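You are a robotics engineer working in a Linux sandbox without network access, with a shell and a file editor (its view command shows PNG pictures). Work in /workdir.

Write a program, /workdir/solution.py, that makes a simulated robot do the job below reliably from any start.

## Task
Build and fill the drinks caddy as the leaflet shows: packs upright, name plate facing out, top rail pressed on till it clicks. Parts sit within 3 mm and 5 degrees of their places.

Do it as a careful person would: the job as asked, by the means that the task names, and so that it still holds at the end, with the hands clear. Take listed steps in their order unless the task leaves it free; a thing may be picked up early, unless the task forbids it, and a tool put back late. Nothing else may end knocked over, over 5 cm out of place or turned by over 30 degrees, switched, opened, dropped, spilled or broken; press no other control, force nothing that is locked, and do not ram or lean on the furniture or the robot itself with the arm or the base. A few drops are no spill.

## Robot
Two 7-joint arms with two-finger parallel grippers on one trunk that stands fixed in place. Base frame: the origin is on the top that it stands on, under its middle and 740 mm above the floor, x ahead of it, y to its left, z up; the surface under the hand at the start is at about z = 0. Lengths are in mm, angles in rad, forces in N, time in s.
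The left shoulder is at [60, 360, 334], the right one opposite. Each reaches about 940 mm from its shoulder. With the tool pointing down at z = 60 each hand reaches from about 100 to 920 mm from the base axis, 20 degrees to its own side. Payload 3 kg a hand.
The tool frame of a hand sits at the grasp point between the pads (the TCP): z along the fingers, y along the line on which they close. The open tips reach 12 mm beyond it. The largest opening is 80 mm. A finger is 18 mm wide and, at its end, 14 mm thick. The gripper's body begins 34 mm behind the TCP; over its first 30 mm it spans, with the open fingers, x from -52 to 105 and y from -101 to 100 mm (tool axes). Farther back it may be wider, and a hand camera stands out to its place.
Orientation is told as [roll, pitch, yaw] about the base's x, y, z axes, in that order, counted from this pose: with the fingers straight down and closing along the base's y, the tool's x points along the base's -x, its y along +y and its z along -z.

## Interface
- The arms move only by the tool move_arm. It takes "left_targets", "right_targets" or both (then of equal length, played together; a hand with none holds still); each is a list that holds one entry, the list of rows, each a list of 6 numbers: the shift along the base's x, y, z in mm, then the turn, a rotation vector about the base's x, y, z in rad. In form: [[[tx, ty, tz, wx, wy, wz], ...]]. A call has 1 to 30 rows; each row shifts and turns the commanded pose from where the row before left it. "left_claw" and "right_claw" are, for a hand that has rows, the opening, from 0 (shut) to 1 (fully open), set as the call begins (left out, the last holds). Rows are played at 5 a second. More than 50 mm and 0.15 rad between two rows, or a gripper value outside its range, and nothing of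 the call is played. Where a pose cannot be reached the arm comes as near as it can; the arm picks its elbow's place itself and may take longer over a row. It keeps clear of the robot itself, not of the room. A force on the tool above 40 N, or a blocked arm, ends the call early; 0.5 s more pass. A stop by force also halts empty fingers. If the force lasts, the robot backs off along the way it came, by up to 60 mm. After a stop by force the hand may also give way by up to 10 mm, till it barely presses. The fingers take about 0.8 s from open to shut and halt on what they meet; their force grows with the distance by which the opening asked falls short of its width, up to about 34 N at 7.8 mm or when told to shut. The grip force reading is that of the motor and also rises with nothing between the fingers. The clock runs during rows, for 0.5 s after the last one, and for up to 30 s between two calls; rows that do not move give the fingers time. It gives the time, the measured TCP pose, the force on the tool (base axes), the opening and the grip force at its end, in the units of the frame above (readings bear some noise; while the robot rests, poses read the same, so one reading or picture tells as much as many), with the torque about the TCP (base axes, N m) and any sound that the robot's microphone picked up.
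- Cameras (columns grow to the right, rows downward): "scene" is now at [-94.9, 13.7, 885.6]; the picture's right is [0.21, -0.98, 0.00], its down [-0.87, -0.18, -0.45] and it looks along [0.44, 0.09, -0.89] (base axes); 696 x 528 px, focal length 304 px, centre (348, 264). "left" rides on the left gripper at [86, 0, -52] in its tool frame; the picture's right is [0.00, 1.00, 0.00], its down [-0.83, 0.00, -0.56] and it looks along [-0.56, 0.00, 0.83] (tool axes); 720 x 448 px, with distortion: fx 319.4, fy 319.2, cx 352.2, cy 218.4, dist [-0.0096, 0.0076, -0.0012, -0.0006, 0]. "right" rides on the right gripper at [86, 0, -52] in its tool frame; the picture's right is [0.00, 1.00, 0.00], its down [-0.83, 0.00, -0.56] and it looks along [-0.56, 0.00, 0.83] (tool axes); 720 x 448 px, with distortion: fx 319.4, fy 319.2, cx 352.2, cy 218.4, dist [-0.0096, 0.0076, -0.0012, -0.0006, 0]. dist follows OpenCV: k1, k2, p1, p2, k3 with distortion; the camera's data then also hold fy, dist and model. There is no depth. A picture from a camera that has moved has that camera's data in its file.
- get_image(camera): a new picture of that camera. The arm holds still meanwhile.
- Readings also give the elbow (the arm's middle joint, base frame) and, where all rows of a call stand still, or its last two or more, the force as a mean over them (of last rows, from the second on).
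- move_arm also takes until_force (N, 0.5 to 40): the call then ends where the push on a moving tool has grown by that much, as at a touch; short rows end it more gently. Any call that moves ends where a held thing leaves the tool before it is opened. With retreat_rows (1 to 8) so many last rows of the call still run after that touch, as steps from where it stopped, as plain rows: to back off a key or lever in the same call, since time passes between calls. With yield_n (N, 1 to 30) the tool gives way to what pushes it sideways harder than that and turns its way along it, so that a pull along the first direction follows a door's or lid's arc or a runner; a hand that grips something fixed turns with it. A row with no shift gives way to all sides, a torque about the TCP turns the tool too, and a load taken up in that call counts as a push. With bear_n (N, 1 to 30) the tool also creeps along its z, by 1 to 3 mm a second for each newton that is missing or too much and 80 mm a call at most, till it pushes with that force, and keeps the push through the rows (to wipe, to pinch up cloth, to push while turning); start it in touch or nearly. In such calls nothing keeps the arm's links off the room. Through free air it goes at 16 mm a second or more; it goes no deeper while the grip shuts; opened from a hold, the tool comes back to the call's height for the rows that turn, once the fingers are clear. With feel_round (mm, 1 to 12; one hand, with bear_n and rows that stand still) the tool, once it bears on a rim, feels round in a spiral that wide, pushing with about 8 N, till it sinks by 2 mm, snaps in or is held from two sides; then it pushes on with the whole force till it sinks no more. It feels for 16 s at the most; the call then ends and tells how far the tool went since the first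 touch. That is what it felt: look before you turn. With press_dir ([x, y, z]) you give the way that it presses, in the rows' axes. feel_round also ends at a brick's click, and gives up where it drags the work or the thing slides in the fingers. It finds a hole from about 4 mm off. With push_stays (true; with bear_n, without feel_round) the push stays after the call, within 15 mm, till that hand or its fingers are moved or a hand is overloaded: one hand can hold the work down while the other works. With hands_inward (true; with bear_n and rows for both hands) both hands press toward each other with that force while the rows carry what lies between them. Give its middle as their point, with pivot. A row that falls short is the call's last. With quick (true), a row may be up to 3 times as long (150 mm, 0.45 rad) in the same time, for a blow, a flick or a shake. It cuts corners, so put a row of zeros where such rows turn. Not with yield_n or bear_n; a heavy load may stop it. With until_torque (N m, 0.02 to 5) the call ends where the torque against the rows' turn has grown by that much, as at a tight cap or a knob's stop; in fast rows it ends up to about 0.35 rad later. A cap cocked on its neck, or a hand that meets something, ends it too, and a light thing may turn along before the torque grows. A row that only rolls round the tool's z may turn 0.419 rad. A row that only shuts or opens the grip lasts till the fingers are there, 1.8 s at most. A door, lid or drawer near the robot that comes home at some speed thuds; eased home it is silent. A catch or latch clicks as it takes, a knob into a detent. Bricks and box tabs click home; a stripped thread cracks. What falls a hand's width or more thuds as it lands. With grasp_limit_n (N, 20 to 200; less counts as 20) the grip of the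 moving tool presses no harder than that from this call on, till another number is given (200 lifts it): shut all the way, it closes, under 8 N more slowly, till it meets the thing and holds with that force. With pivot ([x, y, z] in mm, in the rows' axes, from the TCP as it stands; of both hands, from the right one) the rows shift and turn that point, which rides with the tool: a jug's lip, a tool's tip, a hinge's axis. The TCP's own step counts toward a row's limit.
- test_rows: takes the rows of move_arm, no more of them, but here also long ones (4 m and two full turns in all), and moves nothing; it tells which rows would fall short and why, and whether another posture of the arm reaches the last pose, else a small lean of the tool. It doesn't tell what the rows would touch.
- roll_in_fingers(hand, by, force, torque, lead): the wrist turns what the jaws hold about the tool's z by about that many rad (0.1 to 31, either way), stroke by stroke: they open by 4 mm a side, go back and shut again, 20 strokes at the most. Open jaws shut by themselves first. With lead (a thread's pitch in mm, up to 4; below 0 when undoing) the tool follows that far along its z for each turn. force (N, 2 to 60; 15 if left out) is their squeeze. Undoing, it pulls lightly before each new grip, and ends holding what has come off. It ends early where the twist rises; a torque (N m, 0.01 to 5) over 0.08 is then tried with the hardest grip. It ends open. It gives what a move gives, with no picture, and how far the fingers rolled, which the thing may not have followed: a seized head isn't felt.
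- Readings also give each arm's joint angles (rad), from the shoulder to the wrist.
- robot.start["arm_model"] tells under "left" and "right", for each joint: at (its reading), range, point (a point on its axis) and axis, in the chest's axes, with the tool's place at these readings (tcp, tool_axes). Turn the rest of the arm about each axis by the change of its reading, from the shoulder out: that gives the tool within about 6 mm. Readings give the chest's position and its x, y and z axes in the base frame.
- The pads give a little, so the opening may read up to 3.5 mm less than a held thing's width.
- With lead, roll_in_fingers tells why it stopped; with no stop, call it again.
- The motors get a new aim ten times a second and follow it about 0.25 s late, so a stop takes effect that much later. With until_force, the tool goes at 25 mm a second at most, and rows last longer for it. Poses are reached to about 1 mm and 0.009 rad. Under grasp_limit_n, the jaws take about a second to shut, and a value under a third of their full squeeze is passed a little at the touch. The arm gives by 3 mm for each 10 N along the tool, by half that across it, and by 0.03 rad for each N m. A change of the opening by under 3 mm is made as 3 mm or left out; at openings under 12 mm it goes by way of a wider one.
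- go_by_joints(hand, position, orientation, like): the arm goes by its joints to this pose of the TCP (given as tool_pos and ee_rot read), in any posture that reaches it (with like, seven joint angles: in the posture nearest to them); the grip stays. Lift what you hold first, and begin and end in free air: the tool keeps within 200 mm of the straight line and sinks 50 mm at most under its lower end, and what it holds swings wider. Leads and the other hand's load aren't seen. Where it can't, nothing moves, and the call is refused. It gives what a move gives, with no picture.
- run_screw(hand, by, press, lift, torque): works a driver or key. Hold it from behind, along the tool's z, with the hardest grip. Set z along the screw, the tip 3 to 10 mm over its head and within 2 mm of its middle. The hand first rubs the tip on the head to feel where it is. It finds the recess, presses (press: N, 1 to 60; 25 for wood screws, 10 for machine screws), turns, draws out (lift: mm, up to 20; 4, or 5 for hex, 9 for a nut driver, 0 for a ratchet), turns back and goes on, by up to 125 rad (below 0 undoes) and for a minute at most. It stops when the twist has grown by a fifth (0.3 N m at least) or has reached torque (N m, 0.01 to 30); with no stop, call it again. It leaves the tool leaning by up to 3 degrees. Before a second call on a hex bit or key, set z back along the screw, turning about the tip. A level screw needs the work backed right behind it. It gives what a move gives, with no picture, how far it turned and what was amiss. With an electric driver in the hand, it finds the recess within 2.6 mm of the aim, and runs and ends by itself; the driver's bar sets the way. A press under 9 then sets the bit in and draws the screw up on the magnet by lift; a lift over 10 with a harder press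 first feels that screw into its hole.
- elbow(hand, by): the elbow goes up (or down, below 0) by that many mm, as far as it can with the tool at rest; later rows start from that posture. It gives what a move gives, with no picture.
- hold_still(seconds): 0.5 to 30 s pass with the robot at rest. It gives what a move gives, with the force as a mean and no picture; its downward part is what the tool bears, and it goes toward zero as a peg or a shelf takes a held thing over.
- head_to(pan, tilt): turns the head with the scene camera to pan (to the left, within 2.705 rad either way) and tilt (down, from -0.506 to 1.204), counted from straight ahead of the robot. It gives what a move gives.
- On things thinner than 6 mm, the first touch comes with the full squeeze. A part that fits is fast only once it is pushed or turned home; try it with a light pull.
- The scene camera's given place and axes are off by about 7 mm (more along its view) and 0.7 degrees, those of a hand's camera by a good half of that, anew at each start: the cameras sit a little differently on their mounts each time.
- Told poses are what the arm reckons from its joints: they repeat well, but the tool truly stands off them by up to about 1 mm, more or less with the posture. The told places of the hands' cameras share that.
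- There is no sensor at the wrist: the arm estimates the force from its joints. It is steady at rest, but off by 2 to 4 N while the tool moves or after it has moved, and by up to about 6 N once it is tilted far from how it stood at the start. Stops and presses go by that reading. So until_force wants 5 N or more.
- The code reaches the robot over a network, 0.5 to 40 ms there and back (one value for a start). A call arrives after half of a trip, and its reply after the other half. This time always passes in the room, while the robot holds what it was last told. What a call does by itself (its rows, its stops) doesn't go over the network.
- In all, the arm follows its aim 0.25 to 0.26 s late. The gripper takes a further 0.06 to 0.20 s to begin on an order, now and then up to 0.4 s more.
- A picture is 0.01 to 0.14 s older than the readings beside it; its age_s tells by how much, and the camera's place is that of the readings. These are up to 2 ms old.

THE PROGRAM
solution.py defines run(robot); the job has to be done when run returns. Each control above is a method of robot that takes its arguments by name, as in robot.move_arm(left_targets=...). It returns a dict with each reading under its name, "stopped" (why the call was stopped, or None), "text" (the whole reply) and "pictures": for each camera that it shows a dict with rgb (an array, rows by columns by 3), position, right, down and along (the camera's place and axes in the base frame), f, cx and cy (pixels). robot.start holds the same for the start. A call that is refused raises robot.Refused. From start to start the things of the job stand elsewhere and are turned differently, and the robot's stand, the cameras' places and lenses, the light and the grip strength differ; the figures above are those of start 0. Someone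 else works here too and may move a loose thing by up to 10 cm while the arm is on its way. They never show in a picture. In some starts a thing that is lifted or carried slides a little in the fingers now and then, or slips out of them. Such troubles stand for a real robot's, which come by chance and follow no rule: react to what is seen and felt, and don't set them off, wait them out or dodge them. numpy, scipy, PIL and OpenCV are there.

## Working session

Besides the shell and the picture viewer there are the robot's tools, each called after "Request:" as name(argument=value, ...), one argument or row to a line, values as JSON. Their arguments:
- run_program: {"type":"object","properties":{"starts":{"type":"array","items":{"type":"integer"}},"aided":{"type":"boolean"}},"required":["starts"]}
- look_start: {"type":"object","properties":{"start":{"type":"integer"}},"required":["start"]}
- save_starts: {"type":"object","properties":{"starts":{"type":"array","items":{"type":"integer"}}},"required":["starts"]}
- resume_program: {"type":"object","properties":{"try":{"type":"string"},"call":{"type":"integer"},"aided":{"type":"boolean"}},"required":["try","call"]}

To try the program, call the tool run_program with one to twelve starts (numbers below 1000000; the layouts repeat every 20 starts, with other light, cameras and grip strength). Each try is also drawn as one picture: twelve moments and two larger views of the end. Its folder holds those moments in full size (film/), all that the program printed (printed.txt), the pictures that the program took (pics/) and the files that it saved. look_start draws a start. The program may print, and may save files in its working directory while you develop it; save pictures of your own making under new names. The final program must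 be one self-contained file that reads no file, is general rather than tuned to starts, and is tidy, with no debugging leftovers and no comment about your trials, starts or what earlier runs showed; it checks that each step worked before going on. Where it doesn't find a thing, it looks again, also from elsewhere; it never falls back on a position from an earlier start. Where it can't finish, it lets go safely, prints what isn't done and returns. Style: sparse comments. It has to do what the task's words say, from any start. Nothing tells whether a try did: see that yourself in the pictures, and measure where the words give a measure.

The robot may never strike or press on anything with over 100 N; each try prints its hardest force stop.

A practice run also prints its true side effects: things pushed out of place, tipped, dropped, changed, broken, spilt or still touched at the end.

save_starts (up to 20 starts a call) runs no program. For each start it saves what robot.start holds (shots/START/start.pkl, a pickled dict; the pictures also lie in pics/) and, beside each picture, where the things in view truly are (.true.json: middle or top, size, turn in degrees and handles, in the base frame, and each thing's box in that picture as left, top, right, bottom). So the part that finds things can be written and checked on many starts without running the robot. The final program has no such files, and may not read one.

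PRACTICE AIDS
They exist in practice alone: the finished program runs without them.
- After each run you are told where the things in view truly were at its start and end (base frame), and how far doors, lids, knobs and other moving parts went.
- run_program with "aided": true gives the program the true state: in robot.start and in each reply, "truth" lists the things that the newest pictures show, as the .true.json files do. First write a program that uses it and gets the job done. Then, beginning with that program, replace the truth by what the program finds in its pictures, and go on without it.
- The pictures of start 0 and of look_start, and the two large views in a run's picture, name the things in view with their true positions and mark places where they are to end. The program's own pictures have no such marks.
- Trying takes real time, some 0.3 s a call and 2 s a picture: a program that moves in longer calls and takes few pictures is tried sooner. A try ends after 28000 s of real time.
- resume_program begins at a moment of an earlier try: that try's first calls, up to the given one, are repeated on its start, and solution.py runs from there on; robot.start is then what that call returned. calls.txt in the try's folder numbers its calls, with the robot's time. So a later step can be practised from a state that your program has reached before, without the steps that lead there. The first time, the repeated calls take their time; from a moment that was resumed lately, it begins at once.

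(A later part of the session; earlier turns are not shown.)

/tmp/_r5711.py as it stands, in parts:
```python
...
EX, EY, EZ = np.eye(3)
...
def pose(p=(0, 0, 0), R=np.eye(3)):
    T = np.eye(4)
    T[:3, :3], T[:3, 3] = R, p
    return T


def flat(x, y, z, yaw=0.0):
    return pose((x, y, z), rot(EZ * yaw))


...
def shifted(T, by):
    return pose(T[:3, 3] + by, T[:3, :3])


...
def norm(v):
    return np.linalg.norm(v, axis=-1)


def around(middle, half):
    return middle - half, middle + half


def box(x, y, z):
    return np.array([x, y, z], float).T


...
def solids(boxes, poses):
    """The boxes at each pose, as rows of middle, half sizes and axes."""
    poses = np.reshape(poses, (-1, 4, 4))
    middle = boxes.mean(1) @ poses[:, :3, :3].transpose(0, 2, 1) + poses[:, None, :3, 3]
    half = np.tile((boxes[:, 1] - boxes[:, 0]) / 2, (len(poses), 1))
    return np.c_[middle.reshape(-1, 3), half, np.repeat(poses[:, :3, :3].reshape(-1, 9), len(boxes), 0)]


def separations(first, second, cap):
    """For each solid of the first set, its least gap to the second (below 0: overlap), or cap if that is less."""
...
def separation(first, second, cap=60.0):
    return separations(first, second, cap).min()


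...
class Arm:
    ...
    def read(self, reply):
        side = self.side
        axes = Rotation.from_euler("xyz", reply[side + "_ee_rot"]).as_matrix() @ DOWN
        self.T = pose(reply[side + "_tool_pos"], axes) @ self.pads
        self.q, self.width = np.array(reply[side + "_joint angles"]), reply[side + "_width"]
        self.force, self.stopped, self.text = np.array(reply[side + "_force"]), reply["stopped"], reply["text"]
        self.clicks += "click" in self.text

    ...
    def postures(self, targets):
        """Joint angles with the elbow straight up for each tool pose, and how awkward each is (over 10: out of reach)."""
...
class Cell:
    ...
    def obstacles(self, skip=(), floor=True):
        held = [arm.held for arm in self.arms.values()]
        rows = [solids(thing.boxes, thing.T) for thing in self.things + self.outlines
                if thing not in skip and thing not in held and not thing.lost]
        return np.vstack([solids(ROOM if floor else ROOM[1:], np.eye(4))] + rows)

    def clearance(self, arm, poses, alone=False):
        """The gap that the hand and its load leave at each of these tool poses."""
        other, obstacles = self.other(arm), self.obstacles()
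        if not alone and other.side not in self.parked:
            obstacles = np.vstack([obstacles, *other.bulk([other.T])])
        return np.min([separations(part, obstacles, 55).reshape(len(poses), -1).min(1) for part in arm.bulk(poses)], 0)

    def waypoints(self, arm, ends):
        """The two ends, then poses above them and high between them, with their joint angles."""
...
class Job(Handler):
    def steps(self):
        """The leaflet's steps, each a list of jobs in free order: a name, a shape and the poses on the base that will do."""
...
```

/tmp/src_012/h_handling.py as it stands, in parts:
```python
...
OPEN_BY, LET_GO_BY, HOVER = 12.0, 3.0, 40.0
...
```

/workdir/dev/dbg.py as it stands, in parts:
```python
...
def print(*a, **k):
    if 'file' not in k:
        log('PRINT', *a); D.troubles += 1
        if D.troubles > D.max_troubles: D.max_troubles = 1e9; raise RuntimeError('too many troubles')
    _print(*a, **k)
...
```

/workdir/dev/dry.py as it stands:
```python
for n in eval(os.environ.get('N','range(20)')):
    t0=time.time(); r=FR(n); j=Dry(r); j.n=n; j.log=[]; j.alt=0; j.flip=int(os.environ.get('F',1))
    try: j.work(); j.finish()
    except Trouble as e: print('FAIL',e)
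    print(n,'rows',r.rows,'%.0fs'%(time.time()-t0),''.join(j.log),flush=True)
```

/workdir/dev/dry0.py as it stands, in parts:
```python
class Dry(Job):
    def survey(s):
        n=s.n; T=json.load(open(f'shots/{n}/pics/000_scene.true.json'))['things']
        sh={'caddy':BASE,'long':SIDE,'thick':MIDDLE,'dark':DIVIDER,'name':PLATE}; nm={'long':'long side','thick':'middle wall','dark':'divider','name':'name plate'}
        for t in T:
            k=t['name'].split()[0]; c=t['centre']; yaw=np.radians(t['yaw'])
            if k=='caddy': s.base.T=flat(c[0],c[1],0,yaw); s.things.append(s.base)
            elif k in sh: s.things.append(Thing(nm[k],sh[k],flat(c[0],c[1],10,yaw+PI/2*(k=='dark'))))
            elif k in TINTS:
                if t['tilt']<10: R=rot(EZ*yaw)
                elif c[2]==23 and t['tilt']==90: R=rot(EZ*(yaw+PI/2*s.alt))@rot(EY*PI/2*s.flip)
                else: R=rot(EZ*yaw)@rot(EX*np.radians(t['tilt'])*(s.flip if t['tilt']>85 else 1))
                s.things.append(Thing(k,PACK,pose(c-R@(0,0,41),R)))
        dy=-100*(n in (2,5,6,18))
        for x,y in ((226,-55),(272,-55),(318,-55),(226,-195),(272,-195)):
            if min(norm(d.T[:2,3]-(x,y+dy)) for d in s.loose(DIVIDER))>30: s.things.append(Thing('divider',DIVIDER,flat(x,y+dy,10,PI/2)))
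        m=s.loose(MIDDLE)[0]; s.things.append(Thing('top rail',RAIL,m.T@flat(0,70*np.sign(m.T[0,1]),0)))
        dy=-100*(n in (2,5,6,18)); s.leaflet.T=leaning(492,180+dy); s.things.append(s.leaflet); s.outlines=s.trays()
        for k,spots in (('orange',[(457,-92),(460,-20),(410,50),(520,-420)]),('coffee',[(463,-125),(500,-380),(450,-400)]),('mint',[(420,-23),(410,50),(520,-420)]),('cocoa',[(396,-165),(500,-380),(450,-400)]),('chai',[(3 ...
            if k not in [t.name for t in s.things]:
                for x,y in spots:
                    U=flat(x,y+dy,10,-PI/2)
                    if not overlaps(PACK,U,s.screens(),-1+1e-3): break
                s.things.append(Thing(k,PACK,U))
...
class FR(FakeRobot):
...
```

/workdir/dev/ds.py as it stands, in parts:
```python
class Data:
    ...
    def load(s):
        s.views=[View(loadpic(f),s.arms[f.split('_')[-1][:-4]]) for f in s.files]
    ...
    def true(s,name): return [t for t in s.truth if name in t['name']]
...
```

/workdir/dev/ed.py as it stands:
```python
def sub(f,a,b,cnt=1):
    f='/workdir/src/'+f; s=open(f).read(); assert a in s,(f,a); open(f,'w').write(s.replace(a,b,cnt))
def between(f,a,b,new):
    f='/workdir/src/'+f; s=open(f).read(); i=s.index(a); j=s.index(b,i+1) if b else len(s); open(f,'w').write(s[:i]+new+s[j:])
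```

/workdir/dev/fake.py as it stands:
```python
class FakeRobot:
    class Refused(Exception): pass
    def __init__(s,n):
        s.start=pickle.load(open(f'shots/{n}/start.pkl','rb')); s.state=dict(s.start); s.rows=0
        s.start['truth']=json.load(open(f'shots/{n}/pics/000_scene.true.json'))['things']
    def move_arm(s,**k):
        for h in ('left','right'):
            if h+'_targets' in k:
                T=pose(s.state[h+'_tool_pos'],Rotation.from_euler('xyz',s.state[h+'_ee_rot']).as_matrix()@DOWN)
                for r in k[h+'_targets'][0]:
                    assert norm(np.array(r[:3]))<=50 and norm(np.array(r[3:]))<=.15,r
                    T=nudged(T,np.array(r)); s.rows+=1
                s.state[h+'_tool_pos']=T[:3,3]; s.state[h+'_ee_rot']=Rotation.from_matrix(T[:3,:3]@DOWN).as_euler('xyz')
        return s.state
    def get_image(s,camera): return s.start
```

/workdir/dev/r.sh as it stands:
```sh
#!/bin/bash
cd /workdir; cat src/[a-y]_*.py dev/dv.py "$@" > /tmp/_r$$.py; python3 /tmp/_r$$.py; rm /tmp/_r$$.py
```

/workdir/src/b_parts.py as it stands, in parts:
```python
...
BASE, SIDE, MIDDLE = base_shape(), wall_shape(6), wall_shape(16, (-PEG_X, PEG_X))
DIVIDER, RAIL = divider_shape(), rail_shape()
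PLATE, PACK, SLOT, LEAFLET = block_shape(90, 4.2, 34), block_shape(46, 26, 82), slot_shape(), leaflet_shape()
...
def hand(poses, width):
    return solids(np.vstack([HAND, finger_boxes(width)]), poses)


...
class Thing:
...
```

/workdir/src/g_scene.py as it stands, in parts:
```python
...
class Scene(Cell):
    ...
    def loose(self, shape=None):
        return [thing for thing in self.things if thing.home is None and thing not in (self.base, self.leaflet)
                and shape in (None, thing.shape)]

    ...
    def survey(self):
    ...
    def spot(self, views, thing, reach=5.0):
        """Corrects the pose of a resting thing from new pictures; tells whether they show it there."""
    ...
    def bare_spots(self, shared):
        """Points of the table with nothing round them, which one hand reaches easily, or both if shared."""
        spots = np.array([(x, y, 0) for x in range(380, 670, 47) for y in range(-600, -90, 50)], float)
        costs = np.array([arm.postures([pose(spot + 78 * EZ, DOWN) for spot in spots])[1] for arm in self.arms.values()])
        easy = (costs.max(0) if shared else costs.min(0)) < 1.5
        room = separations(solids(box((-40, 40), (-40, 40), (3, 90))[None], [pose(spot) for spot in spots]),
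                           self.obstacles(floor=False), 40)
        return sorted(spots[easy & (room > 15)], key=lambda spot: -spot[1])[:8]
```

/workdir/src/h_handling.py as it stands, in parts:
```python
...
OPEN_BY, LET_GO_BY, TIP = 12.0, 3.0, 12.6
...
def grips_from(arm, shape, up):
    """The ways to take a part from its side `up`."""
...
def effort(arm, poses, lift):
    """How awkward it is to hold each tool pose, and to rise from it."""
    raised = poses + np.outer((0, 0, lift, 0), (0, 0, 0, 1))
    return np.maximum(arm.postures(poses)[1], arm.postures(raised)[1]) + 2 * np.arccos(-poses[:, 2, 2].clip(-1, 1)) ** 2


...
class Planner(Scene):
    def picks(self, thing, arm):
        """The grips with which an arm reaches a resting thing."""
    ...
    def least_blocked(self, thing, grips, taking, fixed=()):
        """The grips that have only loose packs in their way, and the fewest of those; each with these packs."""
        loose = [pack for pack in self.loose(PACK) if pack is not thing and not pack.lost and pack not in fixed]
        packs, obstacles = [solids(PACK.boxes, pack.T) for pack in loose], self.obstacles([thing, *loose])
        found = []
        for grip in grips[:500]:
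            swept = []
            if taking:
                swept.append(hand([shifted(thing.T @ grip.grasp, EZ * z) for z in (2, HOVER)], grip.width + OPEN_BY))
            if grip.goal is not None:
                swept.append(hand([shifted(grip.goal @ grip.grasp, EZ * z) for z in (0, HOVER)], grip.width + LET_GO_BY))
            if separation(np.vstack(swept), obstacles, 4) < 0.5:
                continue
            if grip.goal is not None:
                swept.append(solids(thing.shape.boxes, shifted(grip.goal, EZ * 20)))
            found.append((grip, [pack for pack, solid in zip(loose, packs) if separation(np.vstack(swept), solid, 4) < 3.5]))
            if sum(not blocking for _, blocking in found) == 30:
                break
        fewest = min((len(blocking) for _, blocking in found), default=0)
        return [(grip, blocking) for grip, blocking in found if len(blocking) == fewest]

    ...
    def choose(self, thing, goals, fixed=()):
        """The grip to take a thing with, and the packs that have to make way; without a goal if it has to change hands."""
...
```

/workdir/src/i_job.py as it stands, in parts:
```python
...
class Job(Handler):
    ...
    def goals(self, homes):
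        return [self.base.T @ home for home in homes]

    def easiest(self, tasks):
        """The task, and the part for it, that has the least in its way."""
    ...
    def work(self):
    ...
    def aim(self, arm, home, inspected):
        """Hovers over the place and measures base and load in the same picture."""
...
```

```bash
cd /workdir; sleep 200; cat /tmp/d1.txt; python3 -c "
import json
for n in range(20):
    T=json.load(open(f'shots/{n}/pics/000_scene.true.json'))['things']
    from collections import Counter
    c=Counter(t['name'].split()[0] for t in T)
    want=dict(long=2,thick=1,dark=5,name=1,berry=1,coffee=1,chai=1,malt=1,orange=1,cocoa=1,lemon=1,mint=1)
    print(n,{k:v-c[k] for k,v in want.items() if c[k]<v})
"
```

```text
2 rows 2039 52s coc(0.2;c0)>asidenam(0.4;c2)>0.4;0 lon/L(0.6;c4)>0.6;0 lon/L(0.6,x-84;c6)>0.6;0 mid/L(0.2;c2)>0.2;0 div(0.2;c3)>0.2;0 div(0.4;c3)>0.4;0 cha(0.2;c0)>asidediv(0.2;c2)>0.2;0 div/L(0.2;c6)>0.2;0 div(0.8;c19)<H0,0><H1,0>>0.0;0 ber(0.4;c2)>0.4;0 cof(0.2;c1)>0.2;0 cha(0.0;c0)>0.0;0 mal(0.0;c1)>0.0;0 ora(0.2;c1)>0.2;0 coc(0.0;c0)>0.0;0 lem(0.2;c0)>0.2;0 min(0.2;c1)>0.2;0 top/L(0.2;c1)>0.2;0 
divider: no grip suits it
divider: no grip suits it
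divider: no grip suits it
divider: no grip suits it
divider: no grip suits it
divider: no grip suits it
divider: no grip suits it
divider: no grip suits it
FAIL the divider would not go in
5 rows 1133 45s coc(0.2;c1)>asidenam(0.6;c4)>0.6;1 lon/L(0.6;c4)>0.6;0 lon/L(0.6,x-84;c6)>0.6;0 mid/L(0.2;c3)>0.2;0 div(0.4;c3)>0.4;0 div(0.4;c4)>0.4;0 min(0.2;c1)>asidediv(0.2;c2)>0.2;0 cha(0.2;c1)>asidecof(0.2;c0)>asidediv/L(0.2;c3)>0.2;0 
name plate: the right hand has no clear way
name plate: the right hand has no clear way
name plate: the right hand has no clear way
name plate: the right hand has no clear way
name plate: the right hand has no clear way
name plate: the right hand has no clear way
name plate: the right hand has no clear way
name plate: the right hand has no clear way
FAIL the name plate would not go in
6 rows 41 24s ber(0.2;c0)>aside>aside>aside>aside>aside>aside>aside>aside
8 rows 2037 43s coc(0.2;c0)>asidenam(0.6;c4)>0.6;1 lon/L(0.6;c3)>0.6;0 lon/L(0.2,x-28;c3)>0.2;0 mid/L(0.2;c3)>0.2;1 div/L(0.2;c3)>0.2;1 div/L(0.2;c2)>0.2;0 div(0.2;c3)>0.2;0 cha(0.2;c1)>asidediv/L(0.4;c4)>0.4;0 div/L(0.8;c20)>0.8;0 mal/L(0.4;c3)>0.4;1 ber/L(0.2;c1)>0.2;0 cof/L(0.0;c5)<H0,0>>0.2;0 cha(0.2;c1)>asidecha(0.4;c2)>0.4;1 min/L(0.8;c5)>0.8;0 lem/L(0.4;c2)>0.4;1 coc/L(0.4;c1)>0.4;0 ora/L(0.2;c1)>0.2;0 top/L(0.4;c1)>0.4;0 
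cocoa: the left hand has no clear way
cocoa: the left hand has no clear way
11 rows 1843 35s coc/L(0.0;c0)>asidenam/L(0.2,x-32;c6)>0.2;1 lon/L(0.2;c2)>0.2;0 lon/L(0.6;c2)>0.6;0 mid/L(0.2;c2)>0.2;0 div(0.4;c3)>0.4;0 div(0.4;c2)>0.4;0 div(0.4;c2)>0.4;0 min(0.0;c0)>asidediv(0.2;c1)>0.2;0 div(0.2;c1)>0.2;0 ber(0.4;c2)>0.4;0 cof(0.0;c1)>0.0;0 cha(0.0;c0)>0.0;0 mal(0.0;c1)>0.0;0 ora/L(0.4;c3)>0.4;0 coc(0.2;c8)>0.2;2 lem(0.2;c1)>0.2;0 min(0.0;c1)>0.0;0 top/L(0.2;c1)>0.2;0 
0 {'chai': 1, 'malt': 1}
1 {'chai': 1, 'malt': 1}
2 {'chai': 1, 'malt': 1}
3 {'chai': 1, 'malt': 1}
4 {'chai': 1, 'malt': 1}
5 {'chai': 1, 'malt': 1}
6 {'chai': 1, 'malt': 1}
7 {'chai': 1, 'malt': 1}
8 {'chai': 1, 'malt': 1}
9 {'chai': 1, 'malt': 1}
10 {'chai': 1, 'malt': 1}
11 {'chai': 1, 'malt': 1}
12 {'chai': 1, 'malt': 1}
13 {'chai': 1, 'malt': 1}
14 {'chai': 1, 'malt': 1}
15 {'chai': 1, 'malt': 1}
16 {'long': 1, 'malt': 1}
17 {'chai': 1, 'malt': 1}
18 {'chai': 1, 'malt': 1}
19 {'chai': 1, 'malt': 1}
```

```bash
cd /workdir; cat > /tmp/e.py <<'E'
from ed import *
between('b_parts.py',"# The room: table",'def finger_boxes','''# The room: table, back wall, shelf, the robot's camera mast with its foot, and its two round columns.
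ROOM = np.array([box((-200, 900), (-1200, 1200), (-100, 0)), box((728, 900), (-1200, 1200), (0, 900)),
                 box((425, 900), (-1200, 1200), (640, 900)),
                 box((-120, 10), (-30, 30), (0, 900)), box((-120, 55), (-55, 55), (0, 130)),
                 *(box((-100, x), around(y, half), (0, 400)) for y in (-360, 360) for x, half in ((135, 35), (120, 62), (98, 80)))])


''')
between('i_job.py','    def easiest(self, tasks):','    def work(self):','''    def easiest(self, tasks):
        """Shares out the parts among the tasks; gives the task with the least in its way, and its part."""
        def distance(task):
            return min(norm((self.goals(task[2])[0][:3, 3] - arm.shoulder)[:2]) for arm in self.arms.values())

        tasks = sorted(tasks, key=distance)
        # Close to a shoulder the hand has to lean over the next cells, so they stay empty till then.
        if tasks[0][1] is PACK and distance(tasks[0]) < 250:
            del tasks[1:]
        things = self.loose(tasks[0][1])
        cost, blocked = np.full((2, len(tasks), len(things)), 99.0)
        for (i, (name, _, homes)), (j, thing) in itertools.product(enumerate(tasks), enumerate(things)):
            if thing.name == name:
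                grip, blocking = self.choose(thing, self.goals(homes))
                cost[i, j], blocked[i, j] = (min(grip.cost, 30), len(blocking)) if grip else (40, 9)
        i, j = min(zip(*linear_sum_assignment(cost ** 2 + 30 * blocked)), key=lambda pair: blocked[pair])
        return tasks[i], things[j]

''')
E
PYTHONPATH=dev python3 /tmp/e.py
python3 - <<'E'
s=open('/workdir/dev/dry0.py').read()
s=s.replace("""        m=s.loose(MIDDLE)[0];""","""        m=s.loose(MIDDLE)[0]
        for k in (70,135):
            U=m.T@flat(0,-k*np.sign(m.T[0,1]),0)
            if min(norm(d.T[:2,3]-U[:2,3]) for d in s.loose(SIDE))>30: s.things.append(Thing('long side',SIDE,U))
        m=s.loose(MIDDLE)[0];""")
s+='''
_route=Job.route
def route(s,arm,target):
    try: return _route(s,arm,target)
    except Trouble:
        poses,q=s.waypoints(arm,[arm.aim,target])
        print('NO WAY',arm.side,arm.held and arm.held.name,arm.aim[:3,3],arm.aim[:3,2],'->',target[:3,3],target[:3,2],'q',q[:2],'room',s.clearance(arm,poses).round(0)[:14]); raise
Job.route=route
'''
open('/workdir/dev/dry0.py','w').write(s)
E
(OMP_NUM_THREADS=1 N="(6,5,11,12)" dev/r.sh dev/fake.py dev/dry0.py dev/dry.py > /tmp/d1.txt 2>&1 &) ; OMP_NUM_THREADS=1 N="(16,17,18,19,3)" dev/r.sh dev/fake.py dev/dry0.py dev/dry.py 2>&1 | uniq; sleep 15; head -c 6000 /tmp/d1.txt
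```

```text
NO WAY left None [198.944 144.56  132.   ] [-0.358 -0.096 -0.929] -> [ 568. -100.  112.] [ 0.262  0.262 -0.929] q [[ 0.864 -0.353  0.     3.041  0.546  0.701  0.661]
 [ 0.809  0.705  0.     1.628 -0.5    0.883 -1.212]] room [17.  2. 47. 55. 55. 55. -3. 12. 45. 55. 55. 55. 55. 55.]
chai: the left hand has no clear way
16 rows 1971 53s cha/L(0.0;c0)>asidecoc/L(0.2;c0)>asidenam(0.6;c5)>0.6;1 lon/L(0.2;c4)>0.2;1 lon/L(0.6;c2)>0.6;0 mid/L(0.2;c2)>0.2;0 div/L(0.4;c2)>0.4;0 div/L(0.2;c3)>0.2;0 div/L(0.2;c3)>0.2;1 div(0.4;c3)>0.4;0 div(0.4;c2)>0.4;0 mal/L(0.4;c3)>0.4;0 cha/L(0.2;c5)>0.2;0 cof/L(0.2;c0)>0.2;0 ber/L(0.2;c1)>0.2;0 min/L(0.4;c3)>0.4;1 lem/L(0.0;c7)<H1,0>>0.8;0 coc/L(0.4;c2)>0.4;0 ora/L(0.2;c1)>0.2;0 top/L(0.4;c1)>0.4;0 
17 rows 1855 60s coc/L(0.0;c0)>asidenam(0.4;c2)>0.4;0 lon/L(0.2;c3)>0.2;0 lon/L(0.6;c3)>0.6;0 mid/L(0.2;c2)>0.2;0 div/L(0.2;c2)>0.2;0 div(0.2;c3)>0.2;0 div(0.4;c2)>0.4;0 cha(0.2;c0)>asidediv/L(0.4;c3)>0.4;0 div/L(0.2;c2)>0.2;0 mal/L(0.4;c1)>0.4;0 cha/L(0.2;c0)>0.2;0 cof/L(0.2;c0)>0.2;0 ber/L(0.2;c1)>0.2;0 min/L(0.4;c2)>0.4;0 lem(0.4;c7)<H0,0>>0.2;0 coc/L(0.2;c0)>0.2;0 ora/L(0.2;c1)>0.2;0 top/L(0.2;c0)>0.2;0 
NO WAY right berry [ 380. -333.  122.] [-0.    -0.199 -0.98 ] -> [ 568. -200.   97.] [-0.14  0.14 -0.98] q [[ 0.098 -0.176  0.     2.936 -0.477  0.445 -1.034]
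 [ 0.274  0.387  0.     2.203  0.283  0.67   0.827]] room [ 26.   8.  26.  28.  55.  50.  -4. -15.  -4.  21.  51.  46.  43.  43.]
name plate: the right hand has no clear way
NO WAY right berry [ 380. -333.  122.] [-0.    -0.199 -0.98 ] -> [ 568. -200.   97.] [-0.14  0.14 -0.98] q [[ 0.098 -0.176  0.     2.936 -0.477  0.445 -1.034]
 [ 0.274  0.387  0.     2.203  0.283  0.67   0.827]] room [ 26.   8.  26.  28.  55.  50.  -4. -15.  -4.  21.  51.  46.  43.  43.]
name plate: the right hand has no clear way
NO WAY right berry [ 380. -333.  122.] [-0.    -0.199 -0.98 ] -> [ 568. -200.   97.] [-0.14  0.14 -0.98] q [[ 0.098 -0.176  0.     2.936 -0.477  0.445 -1.034]
 [ 0.274  0.387  0.     2.203  0.283  0.67   0.827]] room [ 26.   8.  26.  28.  55.  50.  -4. -15.  -4.  21.  51.  46.  43.  43.]
name plate: the right hand has no clear way
NO WAY right berry [ 380. -333.  122.] [-0.    -0.199 -0.98 ] -> [ 568. -200.   97.] [-0.14  0.14 -0.98] q [[ 0.098 -0.176  0.     2.936 -0.477  0.445 -1.034]
 [ 0.274  0.387  0.     2.203  0.283  0.67   0.827]] room [ 26.   8.  26.  28.  55.  50.  -4. -15.  -4.  21.  51.  46.  43.  43.]
name plate: the right hand has no clear way
NO WAY right berry [ 380. -333.  122.] [-0.    -0.199 -0.98 ] -> [ 568. -200.   97.] [-0.14  0.14 -0.98] q [[ 0.098 -0.176  0.     2.936 -0.477  0.445 -1.034]
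 [ 0.274  0.387  0.     2.203  0.283  0.67   0.827]] room [ 26.   8.  26.  28.  55.  50.  -4. -15.  -4.  21.  51.  46.  43.  43.]
name plate: the right hand has no clear way
NO WAY right berry [ 380. -333.  122.] [-0.    -0.199 -0.98 ] -> [ 568. -200.   97.] [-0.14  0.14 -0.98] q [[ 0.098 -0.176  0.     2.936 -0.477  0.445 -1.034]
 [ 0.274  0.387  0.     2.203  0.283  0.67   0.827]] room [ 26.   8.  26.  28.  55.  50.  -4. -15.  -4.  21.  51.  46.  43.  43.]
name plate: the right hand has no clear way
NO WAY right berry [ 380. -333.  122.] [-0.    -0.199 -0.98 ] -> [ 568. -200.   97.] [-0.14  0.14 -0.98] q [[ 0.098 -0.176  0.     2.936 -0.477  0.445 -1.034]
 [ 0.274  0.387  0.     2.203  0.283  0.67   0.827]] room [ 26.   8.  26.  28.  55.  50.  -4. -15.  -4.  21.  51.  46.  43.  43.]
name plate: the right hand has no clear way
NO WAY right berry [ 380. -333.  122.] [-0.    -0.199 -0.98 ] -> [ 568. -200.   97.] [-0.14  0.14 -0.98] q [[ 0.098 -0.176  0.     2.936 -0.477  0.445 -1.034]
 [ 0.274  0.387  0.     2.203  0.283  0.67   0.827]] room [ 26.   8.  26.  28.  55.  50.  -4. -15.  -4.  21.  51.  46.  43.  43.]
name plate: the right hand has no clear way
FAIL the name plate would not go in
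18 rows 46 29s ber(0.2;c1)>aside>aside>aside>aside>aside>aside>aside>aside
NO WAY left None [285.088 212.655 127.   ] [ 0.045  0.368 -0.929] -> [ 568. -100.  112.] [-0.14  0.14 -0.98] q [[ 0.701 -0.268  0.     2.977 -0.496  0.711 -0.569]
 [ 0.738  0.795  0.     1.418 -0.01   1.128 -3.184]] room [ 12.   2.  42.  55.  55.  55.  -9. -10.   4.  21.  55.  55.  55.  55.]
mint: the left hand has no clear way
NO WAY right mint [ 568. -100.  112.] [-0.14  0.14 -0.98] -> [338.562 262.51  182.   ] [-0.197  0.024 -0.98 ] q [[0.438 0.43  0.    2.085 0.289 0.716 0.997]
 [1.107 0.603 0.    1.586 0.22  1.032 1.109]] room [  2.  25.  -9. -10.   4.  21.  40.  55.  55.  45.  46.  55.  55.  45.]
mint: the right hand has no clear way
Traceback (most recent call last):
  File "/tmp/_r5758.py", line 1918, in <module>
    try: j.work(); j.finish()
         ~~~~~~^^
  File "/tmp/_r5758.py", line 1627, in work
    self.install(thing, task[2])
    ~~~~~~~~~~~~^^^^^^^^^^^^^^^^
  File "/tmp/_r5758.py", line 1644, in install
    self.inspect(self.holder(thing))
    ~~~~~~~~~~~~^^^^^^^^^^^^^^^^^^^^
  File "/tmp/_r5758.py", line 1504, in inspect
    poses = hunt([view], shape, arm.T @ twisted(np.eye(4), slides) @ inv(arm.grasp), (3, 0.5, 3, 0, 0.05, 0), 8, axes)
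  File "/tmp/_r5758.py", line 684, in hunt
    found, turn = [np.array(ridges(view.rgb)) for view in views], np.kron(np.eye(2), axes)
                                   ^^^^^^^^
AttributeError: 'NoneType' object has no attribute 'rgb'
NO WAY right berry [ 371. -325.  122.] [-0.045 -0.194 -0.98 ] -> [ 568. -200.   97.] [-0.14  0.14 -0.98] q [[ 0.138 -0.185  0.     2.935 -0.399  0.498 -0.844]
 [ 0.273  0.388  0.     2.202  0.283  0.671  0.827]] room [ 24.   8.  24.  28.  55.  50.  -4. -15.  -4.  21.  47.  45.  43.  43.]
name plate: the right hand has no clear way
NO WAY right berry [ 371. -325.  122.] [-0.045 -0.194 -0.98 ] -> [ 568. -200.   97.] [-0.14  0.14 -0.98] q [[ 0.138 -0.185  0.     2.935 -0.399  0.498 -0.844]
 [ 0.273  0.388  0.     2.202  0.283  0.671  0.827]] room [ 24.   8.  24.  28.  55.  50.  -4. -15.  -4.  21.  47.  45.  43.  43.]
name plate: the right hand has no clear way
NO WAY right berry [ 371. -325.  122.] [-0.045 -0.194 -0.98 ] -> [ 568. -200.   97.] [-0.14  0.14 -0.98] q [[ 0.138 -0.185  0.     2.935 -0.399  0.498 -0.844]
 [ 0.273  0.388  0.     2.202  0.283  0.671  0.827]] room [ 24.   8.  24.  28.  55.  50.  -4. -15.  -4.  21.  47.  45.  43.  43.]
name plate: the right hand has no clear way
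NO WAY right berry [ 371. -325.  122.] [-0.045 -0.194 -0.98 ] -> [ 568. -200.   97.] [-0.14  0.14 -0.98] q [[ 0.138 -0.185  0.     2.935 -0.399  0.498 -0.844]
 [ 0.273  0.388  0.     2.202  0.283  0.671  0.827]] room [ 24.   8.  24.  28.  55.  50.  -4. -15.  -4.  21.  47.  45.  43.  43.]
name plate: the right hand has no clear way
NO WAY right berry [ 371. -325.  122.] [-0.045 -0.194 -0.98 ] -> [ 568. -200.   97.] [-0.14  0.14 -0.98] q [[ 0.138 -0.185  0.     2.935 -0.399  0.498 -0.844]
 [ 0.273  0.388  0.     2.202  0.283  0.671  0.827]] room [ 24.   8.  24.  28.  55.  50.  -4. -15.  -4.  21.  47.  45.  43.  43.]
name plate: the right hand has no clear way
NO WAY right berry [ 371. -325.  122.] [-0.045 -0.194 -0.98 ] -> [ 568. -200.   97.] [-0.14  0.14 -0.98] q [[ 0.138 -0.185  0.     2.935 -0.399  0.498 -0.844]
 [ 0.273  0.388  0.     2.202  0.283  0.671  0.827]] room [ 24.   8.  24.  28.  55.  50.  -4. -15.  -4.  21.  47.  45.  43.  43.]
name plate: the right hand has no clear way
NO WAY right berry [ 371. -325.  122.] [-0.045 -0.194 -0.98 ] -> [ 568. -200.   97.] [-0.14  0.14 -0.98] q [[ 0.138 -0.185  0.     2.935 -0.399  0.498 -0.844]
 [ 0.273  0.388  0.     2.202  0.283  0.671  0.827]] room [ 24.   8.  24.  28.  55.  50.  -4. -15.  -4.  21.  47.  45.  43.  43.]
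name plate: the right hand has no clear way
NO WAY right berry [ 371. -325.  122.] [-0.045 -0.194 -0.98 ] -> [ 568. -200.   97.] [-0.14  0.14 -0.98] q [[ 0.138 -0.185  0.     2.935 -0.399  0.498 -0.844]
 [ 0.273  0.388  0.     2.202  0.283  0.671  0.827]] room [ 24.   8.  24.  28.  55.  50.  -4. -15.  -4.  21.  47.  45.  43.  43.]
name plate: the right hand has no clear way
FAIL the name plate would not go in
6 rows 41 27s ber(0.2;c0)>aside>aside>aside>aside>aside>aside>aside>aside
divider: no grip suits it
divider: no grip suits it
divider: no grip suits it
divider: no grip suits it
divider: no grip suits it
divider: no grip suits it
divider: no grip suits it
divider: no grip suits it
FAIL the divider would not go in
5 rows 1128 56s coc(0.2;c1)>asidenam(0.6;c4)>0.6;1 lon/L(0.6,x-84;c7)>0.6;0 lon/L(0.6;c3)>0.6;0 mid/L(0.2;c3)>0.2;0 div(0.4;c3)>0.4;0 div(0.4;c4)>0.4;0 min(0.2;c1)>asidediv(0.4;c2)>0.4;0 cha(0.2;c1)>asidecof(0.2;c0)>asidediv/L(0.2;c3)>0.2;0 
NO WAY left None [303.409 269.996 127.   ] [-0.369  0.039 -0.929] -> [ 568. -100.  112.] [ 0.262  0.262 -0.929] q [[ 0.316 -0.223  0.     2.911  0.106  0.829  0.125]
 [ 0.809  0.705  0.     1.628 -0.501  0.882 -1.211]] room [12.  2. 42. 55. 55. 55. -3. 12. 45. 55. 55. 55. 55. 55.]
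cocoa: the left hand has no clear way
NO WAY left None [303.409 269.996 127.   ] [-0.369  0.039 -0.929] -> [ 568. -100.  117.] [ 0.262  0.262 -0.929] q [[ 0.316 -0.223  0.     2.911  0.106  0.829  0.125]
 [ 0.809  0.697  0.     1.629 -0.498  0.889 -1.215]] room [12.  1. 42. 55. 55. 55. -2. 14. 50. 55. 55. 55. 55. 55.]
cocoa: the left hand has no clear way
11 rows 1861 59s coc/L(0.0;c0)>asidenam/L(0.2,x-32;c6)>0.2;1 lon/L(0.2;c2)>0.2;0 lon/L(0.6;c2)>0.6;0 mid/L(0.2;c2)>0.2;0 div(0.4;c3)>0.4;0 div(0.4;c2)>0.4;0 div(0.2;c1)>0.2;0 min(0.0;c0)>asidediv(0.2;c1)>0.2;0 div(0.2;c1)>0.2;0 ber(0.4;c2)>0.4;0 cof(0.0;c1)>0.0;0 cha(0.0;c0)>0.0;0 mal(0.0;c1)>0.0;0 ora/L(0.4;c3)>0.4;0 coc(0.2;c8)>0.2;2 lem(0.2;c1)>0.2;0 min(0.0;c1)>0.0;0 top/L(0.2;c1)>0.2;0 
```

```bash
cd /workdir; cat > /tmp/e.py <<'E'
from ed import *
sub('h_handling.py','for z in (2, HOVER)], grip.width + OPEN_BY))','for z in (2, HOVER, 100)], grip.width + OPEN_BY))')
sub('h_handling.py','for z in (0, HOVER)], grip.width + LET_GO_BY))','for z in (0, HOVER, 100)], grip.width + LET_GO_BY))')
sub('g_scene.py','''        room = separations(solids(box((-40, 40), (-40, 40), (3, 90))[None], [pose(spot) for spot in spots]),
                           self.obstacles(floor=False), 40)
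        return sorted(spots[easy & (room > 15)], key=lambda spot: -spot[1])[:8]''','''        needed = np.array([box((-40, 40), (-40, 40), (3, 110)), box((-45, 45), (-100, 100), (110, 260))])
        room = separations(solids(needed, [pose(spot) for spot in spots]), self.obstacles(floor=False), 20).reshape(-1, 2).min(1)
        return sorted(spots[easy & (room > 10)], key=lambda spot: -spot[1])[:8]''')
E
PYTHONPATH=dev python3 /tmp/e.py
cat > /tmp/t.py <<'E'
Arm.look=lambda s:None
def PP(T): return np.r_[T[:3,3], np.degrees(np.arctan2(T[0,2],-T[2,2])), np.sign(T[1,1])].round(0)
for n in (5,2):
  r=FR(n); j=Dry(r); j.n=n; j.log=[]; j.alt=0; j.flip=1
  j.survey()
  t=min(j.loose(DIVIDER),key=lambda t:t.T[0,3]+t.T[1,3]); print(t.T[:3,3])
  obst=j.obstacles(j.loose(PACK)+[t])
  for arm in j.arms.values():
    for g in grips_from(arm,DIVIDER,EZ):
        b=t.T@g.grasp
        c=[float(round(arm.postures([shifted(b,EZ*z)])[1][0],1)) for z in (0,60)]
        if min(c)<50: print(arm.side,PP(g.grasp),'free',[float(round(separation(hand(shifted(b,EZ*z),g.width+12),o,30),1)) for z in (2,40) for o in (obst,obst[:len(ROOM)])],'put',c,arm.postures([b])[0][0].round(2))
E
OMP_NUM_THREADS=1 dev/r.sh dev/fake.py dev/dry0.py /tmp/t.py
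```

```text
[ 217. -298.   10.]
right [-23.   0.  42. -34.   1.] free [-6.7, -6.7, -6.7, -6.7] put [2.2, 100.0] [ 0.5  -0.03  0.    3.12 -0.96  0.62 -0.07]
right [-23.   0.  42. -46.   1.] free [-4.5, -4.5, -4.5, -4.5] put [1.0, 1.8] [ 0.67  0.09  0.    3.03 -0.83  0.82 -0.02]
right [-23.   0.  42. -34.  -1.] free [-16.4, -6.7, -6.7, -6.7] put [2.2, 100.0] [ 0.5  -0.03  0.    3.12 -0.96  0.62 -3.21]
right [-23.   0.  42. -46.  -1.] free [-20.3, -4.5, -4.5, -4.5] put [1.0, 2.0] [ 0.67  0.09  0.    3.03 -0.83  0.82 -3.17]
right [23.  0. 42. 11.  1.] free [-7.3, -7.3, -7.3, -7.3] put [3.7, 100.0] [ 0.75  0.    0.    3.08  2.12  0.16 -2.88]
right [ 23.   0.  42. -34.   1.] free [-1.4, 18.4, 18.4, 18.4] put [1.2, 1.8] [ 0.71  0.02  0.    3.05 -0.74  0.66 -0.09]
right [ 23.   0.  42. -46.   1.] free [-10.0, 21.7, 20.0, 21.7] put [0.3, 0.6] [ 0.83  0.13  0.    2.94 -0.65  0.86 -0.06]
right [23.  0. 42. 11. -1.] free [-7.3, -7.3, -7.3, -7.3] put [3.7, 100.0] [0.75 0.   0.   3.08 2.12 0.16 0.26]
right [ 23.   0.  42. -34.  -1.] free [-20.3, 18.4, 5.4, 18.4] put [1.2, 2.4] [ 0.71  0.02  0.    3.05 -0.74  0.66 -3.23]
right [ 23.   0.  42. -46.  -1.] free [-20.3, 2.5, -15.5, 21.7] put [0.3, 0.7] [ 0.83  0.13  0.    2.94 -0.65  0.86 -3.2 ]
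[ 225. -295.   10.]
right [-23.   0.  42.  11.   1.] free [-13.0, -13.0, -13.0, -13.0] put [4.0, 100.0] [ 0.52 -0.02  0.    3.13  1.92  0.18 -2.96]
right [-23.   0.  42. -34.   1.] free [2.0, 2.0, 2.0, 2.0] put [1.9, 100.0] [ 0.5  -0.01  0.    3.1  -1.01  0.63 -0.08]
right [-23.   0.  42.  46.   1.] free [-13.0, -13.0, -13.0, -13.0] put [2.1, 100.0] [-0.26  0.06  0.    3.11  1.33  0.79 -3.18]
right [-23.   0.  42. -46.   1.] free [2.0, 2.0, 2.0, 2.0] put [0.9, 1.7] [ 0.67  0.1   0.    3.01 -0.88  0.82 -0.03]
right [-23.   0.  42.  11.  -1.] free [-13.0, -13.0, -13.0, -13.0] put [4.0, 100.0] [ 0.52 -0.02  0.    3.13  1.91  0.18  0.18]
right [-23.   0.  42. -34.  -1.] free [-16.6, 2.0, 2.0, 2.0] put [1.9, 100.0] [ 0.5  -0.01  0.    3.1  -1.01  0.63 -3.22]
right [-23.   0.  42. -46.  -1.] free [-20.0, 2.0, -3.9, 2.0] put [0.9, 1.9] [ 0.67  0.1   0.    3.01 -0.88  0.82 -3.17]
right [-23.   0.  42.  46.  -1.] free [-13.0, -13.0, -13.0, -13.0] put [2.1, 100.0] [-0.26  0.06  0.    3.11  1.33  0.79 -0.03]
right [23.  0. 42. 11.  1.] free [1.8, 1.8, 1.8, 1.8] put [3.5, 100.0] [ 0.74  0.01  0.    3.07  2.04  0.16 -2.86]
right [23.  0. 42. 22.  1.] free [-13.0, -13.0, -13.0, -13.0] put [2.8, 100.0] [ 0.55 -0.04  0.    3.12  1.96  0.35 -2.98]
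right [ 23.   0.  42. -22.   1.] free [9.4, 18.7, 18.7, 18.7] put [2.2, 100.0] [ 0.5  -0.05  0.    3.13 -0.94  0.41 -0.14]
right [ 23.   0.  42. -34.   1.] free [-1.6, 24.0, 19.9, 24.0] put [1.1, 1.7] [ 0.7   0.03  0.    3.03 -0.78  0.66 -0.1 ]
right [23.  0. 42. 46.  1.] free [-13.0, -13.0, -13.0, -13.0] put [2.5, 100.0] [ 0.    0.05  0.    3.12  1.61  0.8  -3.19]
right [ 23.   0.  42. -46.   1.] free [-10.2, 26.0, 20.0, 26.0] put [0.3, 0.6] [ 0.83  0.14  0.    2.93 -0.69  0.86 -0.07]
right [23.  0. 42. 11. -1.] free [1.8, 1.8, 1.8, 1.8] put [3.5, 100.0] [0.74 0.01 0.   3.07 2.04 0.16 0.28]
right [ 23.   0.  42. -22.  -1.] free [-8.4, 18.7, 18.7, 18.7] put [2.2, 100.0] [ 0.5  -0.05  0.    3.13 -0.94  0.41 -3.28]
right [23.  0. 42. 22. -1.] free [-13.0, -13.0, -13.0, -13.0] put [2.8, 100.0] [ 0.55 -0.04  0.    3.12  1.96  0.35  0.17]
right [ 23.   0.  42. -34.  -1.] free [-20.0, 23.4, 5.4, 24.0] put [1.1, 2.4] [ 0.7   0.03  0.    3.03 -0.78  0.66 -3.24]
right [ 23.   0.  42. -46.  -1.] free [-20.0, 2.5, -15.5, 26.0] put [0.3, 0.7] [ 0.83  0.14  0.    2.93 -0.69  0.86 -3.21]
right [23.  0. 42. 46. -1.] free [-13.0, -13.0, -13.0, -13.0] put [2.5, 100.0] [ 0.    0.05  0.    3.12  1.61  0.8  -0.05]
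```

```bash
cd /workdir; cat > /tmp/t.py <<'E'
Arm.look=lambda s:None
def PP(T): return np.r_[T[:3,3], np.degrees(np.arctan2(T[0,2],-T[2,2])), np.sign(T[1,1])].round(0)
TILTS=(-.38,-.5,-.6,-.7,-.8,.38,.5,.6,.7,.8)
for n in (5,2,6,18):
  r=FR(n); j=Dry(r); j.n=n; j.log=[]; j.alt=0; j.flip=1
  j.survey()
  t=min(j.loose(DIVIDER),key=lambda t:t.T[0,3]+t.T[1,3]); print(n,t.T[:3,3])
  for step in j.steps()[:3]:
    for name,shape,homes in step:
        u=[u for u in j.loose(shape) if u.name==name][0]; u.home=homes[0]; u.T=j.base.T@homes[0]
  j.things=[u for u in j.things if u.shape not in (DIVIDER,PACK) or u is t]
  arm=j.arms['right']; obst=j.obstacles([t])
  for g in j.picks(t,arm):
      print('  ',PP(g.grasp),'%.1f'%g.cost,[[(int(effort(arm,(goal@g.grasp)[None],70)[0]),int(separation(hand(goal@g.grasp,9),obst,9))) for goal in j.goals(h)] for _,_,h in j.steps()[3]])
E
OMP_NUM_THREADS=1 dev/r.sh dev/fake.py dev/dry0.py /tmp/t.py
```

```text
5 [ 217. -298.   10.]
   [ 23.   0.  42. -46.   1.] 2.8 [[(1, -2), (101, -2)], [(1, -2), (101, -24)], [(2, -2), (101, -43)], [(2, -2), (101, -51)], [(2, -5), (101, -50)]]
   [ 23.   0.  42. -40.   1.] 3.1 [[(1, -1), (100, -1)], [(1, -1), (100, -8)], [(1, -1), (100, -33)], [(1, -1), (100, -35)], [(1, -7), (100, -35)]]
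   [ 23.   0.  42. -34.   1.] 3.5 [[(1, 0), (100, 0)], [(1, 0), (100, 0)], [(1, 0), (100, -16)], [(1, 0), (100, -16)], [(1, -9), (100, -25)]]
   [ 23.   0.  42. -34.  -1.] 4.1 [[(1, 0), (100, 0)], [(1, 0), (100, 0)], [(1, 0), (100, -16)], [(1, 0), (100, -16)], [(1, -9), (100, -25)]]
   [ 23.   0.  42. -40.  -1.] 4.3 [[(1, -1), (100, -1)], [(1, -1), (100, -8)], [(1, -1), (100, -33)], [(1, -1), (100, -35)], [(1, -7), (100, -35)]]
2 [ 225. -295.   10.]
   [ 23.   0.  42. -46.   1.] 2.8 [[(101, -45), (101, -35)], [(101, -2), (101, -2)], [(101, -2), (3, -2)], [(101, -2), (2, -2)], [(1, -2), (2, -2)]]
   [ 23.   0.  42. -40.   1.] 3.0 [[(100, -33), (100, -34)], [(100, -1), (100, -1)], [(100, -1), (2, -1)], [(100, -1), (2, -1)], [(1, -1), (1, -1)]]
   [ 23.   0.  42. -34.   1.] 3.4 [[(100, -33), (100, -34)], [(100, 0), (4, 0)], [(100, 0), (3, 0)], [(2, 0), (2, 0)], [(0, 0), (1, 0)]]
   [ 23.   0.  42. -34.  -1.] 4.1 [[(100, -33), (100, -34)], [(100, 0), (4, 0)], [(100, 0), (3, 0)], [(2, 0), (2, 0)], [(1, 0), (1, 0)]]
   [ 23.   0.  42. -40.  -1.] 4.3 [[(100, -33), (100, -34)], [(100, -1), (100, -1)], [(100, -1), (2, -1)], [(100, -1), (2, -1)], [(1, -1), (1, -1)]]
   [-23.   0.  42. -46.   1.] 5.1 [[(101, -28), (101, -30)], [(101, -13), (101, -13)], [(101, -13), (3, -13)], [(2, -13), (2, -13)], [(1, -13), (2, -13)]]
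6 [ 226. -295.   10.]
   [ 23.   0.  42. -46.   1.] 2.8 [[(101, -2), (1, -2)], [(101, -2), (1, -2)], [(101, -2), (101, -2)], [(101, -6), (101, -2)], [(3, -29), (101, -2)]]
   [ 23.   0.  42. -40.   1.] 3.0 [[(4, -1), (0, -1)], [(100, -1), (1, -1)], [(100, -1), (100, -1)], [(100, -4), (100, -1)], [(3, -22), (100, -1)]]
   [ 23.   0.  42. -34.   1.] 3.3 [[(100, 0), (0, 0)], [(100, 0), (0, 0)], [(100, 0), (100, 0)], [(100, -1), (100, 0)], [(3, -19), (100, 0)]]
   [ 23.   0.  42. -34.  -1.] 4.1 [[(100, 0), (0, 0)], [(100, 0), (0, 0)], [(100, 0), (100, 0)], [(100, -1), (100, 0)], [(100, -19), (100, 0)]]
   [ 23.   0.  42. -40.  -1.] 4.3 [[(4, -1), (0, -1)], [(100, -1), (1, -1)], [(100, -1), (100, -1)], [(100, -4), (100, -1)], [(100, -22), (100, -1)]]
   [-23.   0.  42. -46.   1.] 4.9 [[(101, -13), (1, -13)], [(101, -13), (1, -13)], [(101, -13), (101, -13)], [(101, -13), (101, -13)], [(4, -19), (101, -13)]]
18 [ 226. -295.   10.]
   [ 23.   0.  42. -46.   1.] 2.8 [[(101, -2), (3, -32)], [(101, -2), (3, -5)], [(2, -2), (101, -2)], [(1, -2), (101, -2)], [(1, -2), (101, -2)]]
   [ 23.   0.  42. -40.   1.] 3.0 [[(100, -1), (3, -32)], [(100, -1), (3, -1)], [(2, -1), (100, -1)], [(0, -1), (100, -1)], [(0, -1), (100, -1)]]
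   [ 23.   0.  42. -34.   1.] 3.3 [[(100, 0), (3, -32)], [(100, 0), (3, 0)], [(2, 0), (100, 0)], [(0, 0), (100, 0)], [(0, 0), (100, 0)]]
   [ 23.   0.  42. -34.  -1.] 4.1 [[(100, 0), (100, -32)], [(100, 0), (100, 0)], [(2, 0), (100, 0)], [(0, 0), (100, 0)], [(0, 0), (100, 0)]]
   [ 23.   0.  42. -40.  -1.] 4.3 [[(100, -1), (100, -32)], [(100, -1), (100, -1)], [(2, -1), (100, -1)], [(0, -1), (100, -1)], [(0, -1), (100, -1)]]
   [-23.   0.  42. -46.   1.] 4.9 [[(101, -13), (4, -28)], [(101, -13), (4, -13)], [(2, -13), (101, -13)], [(1, -13), (101, -13)], [(1, -13), (101, -13)]]
```

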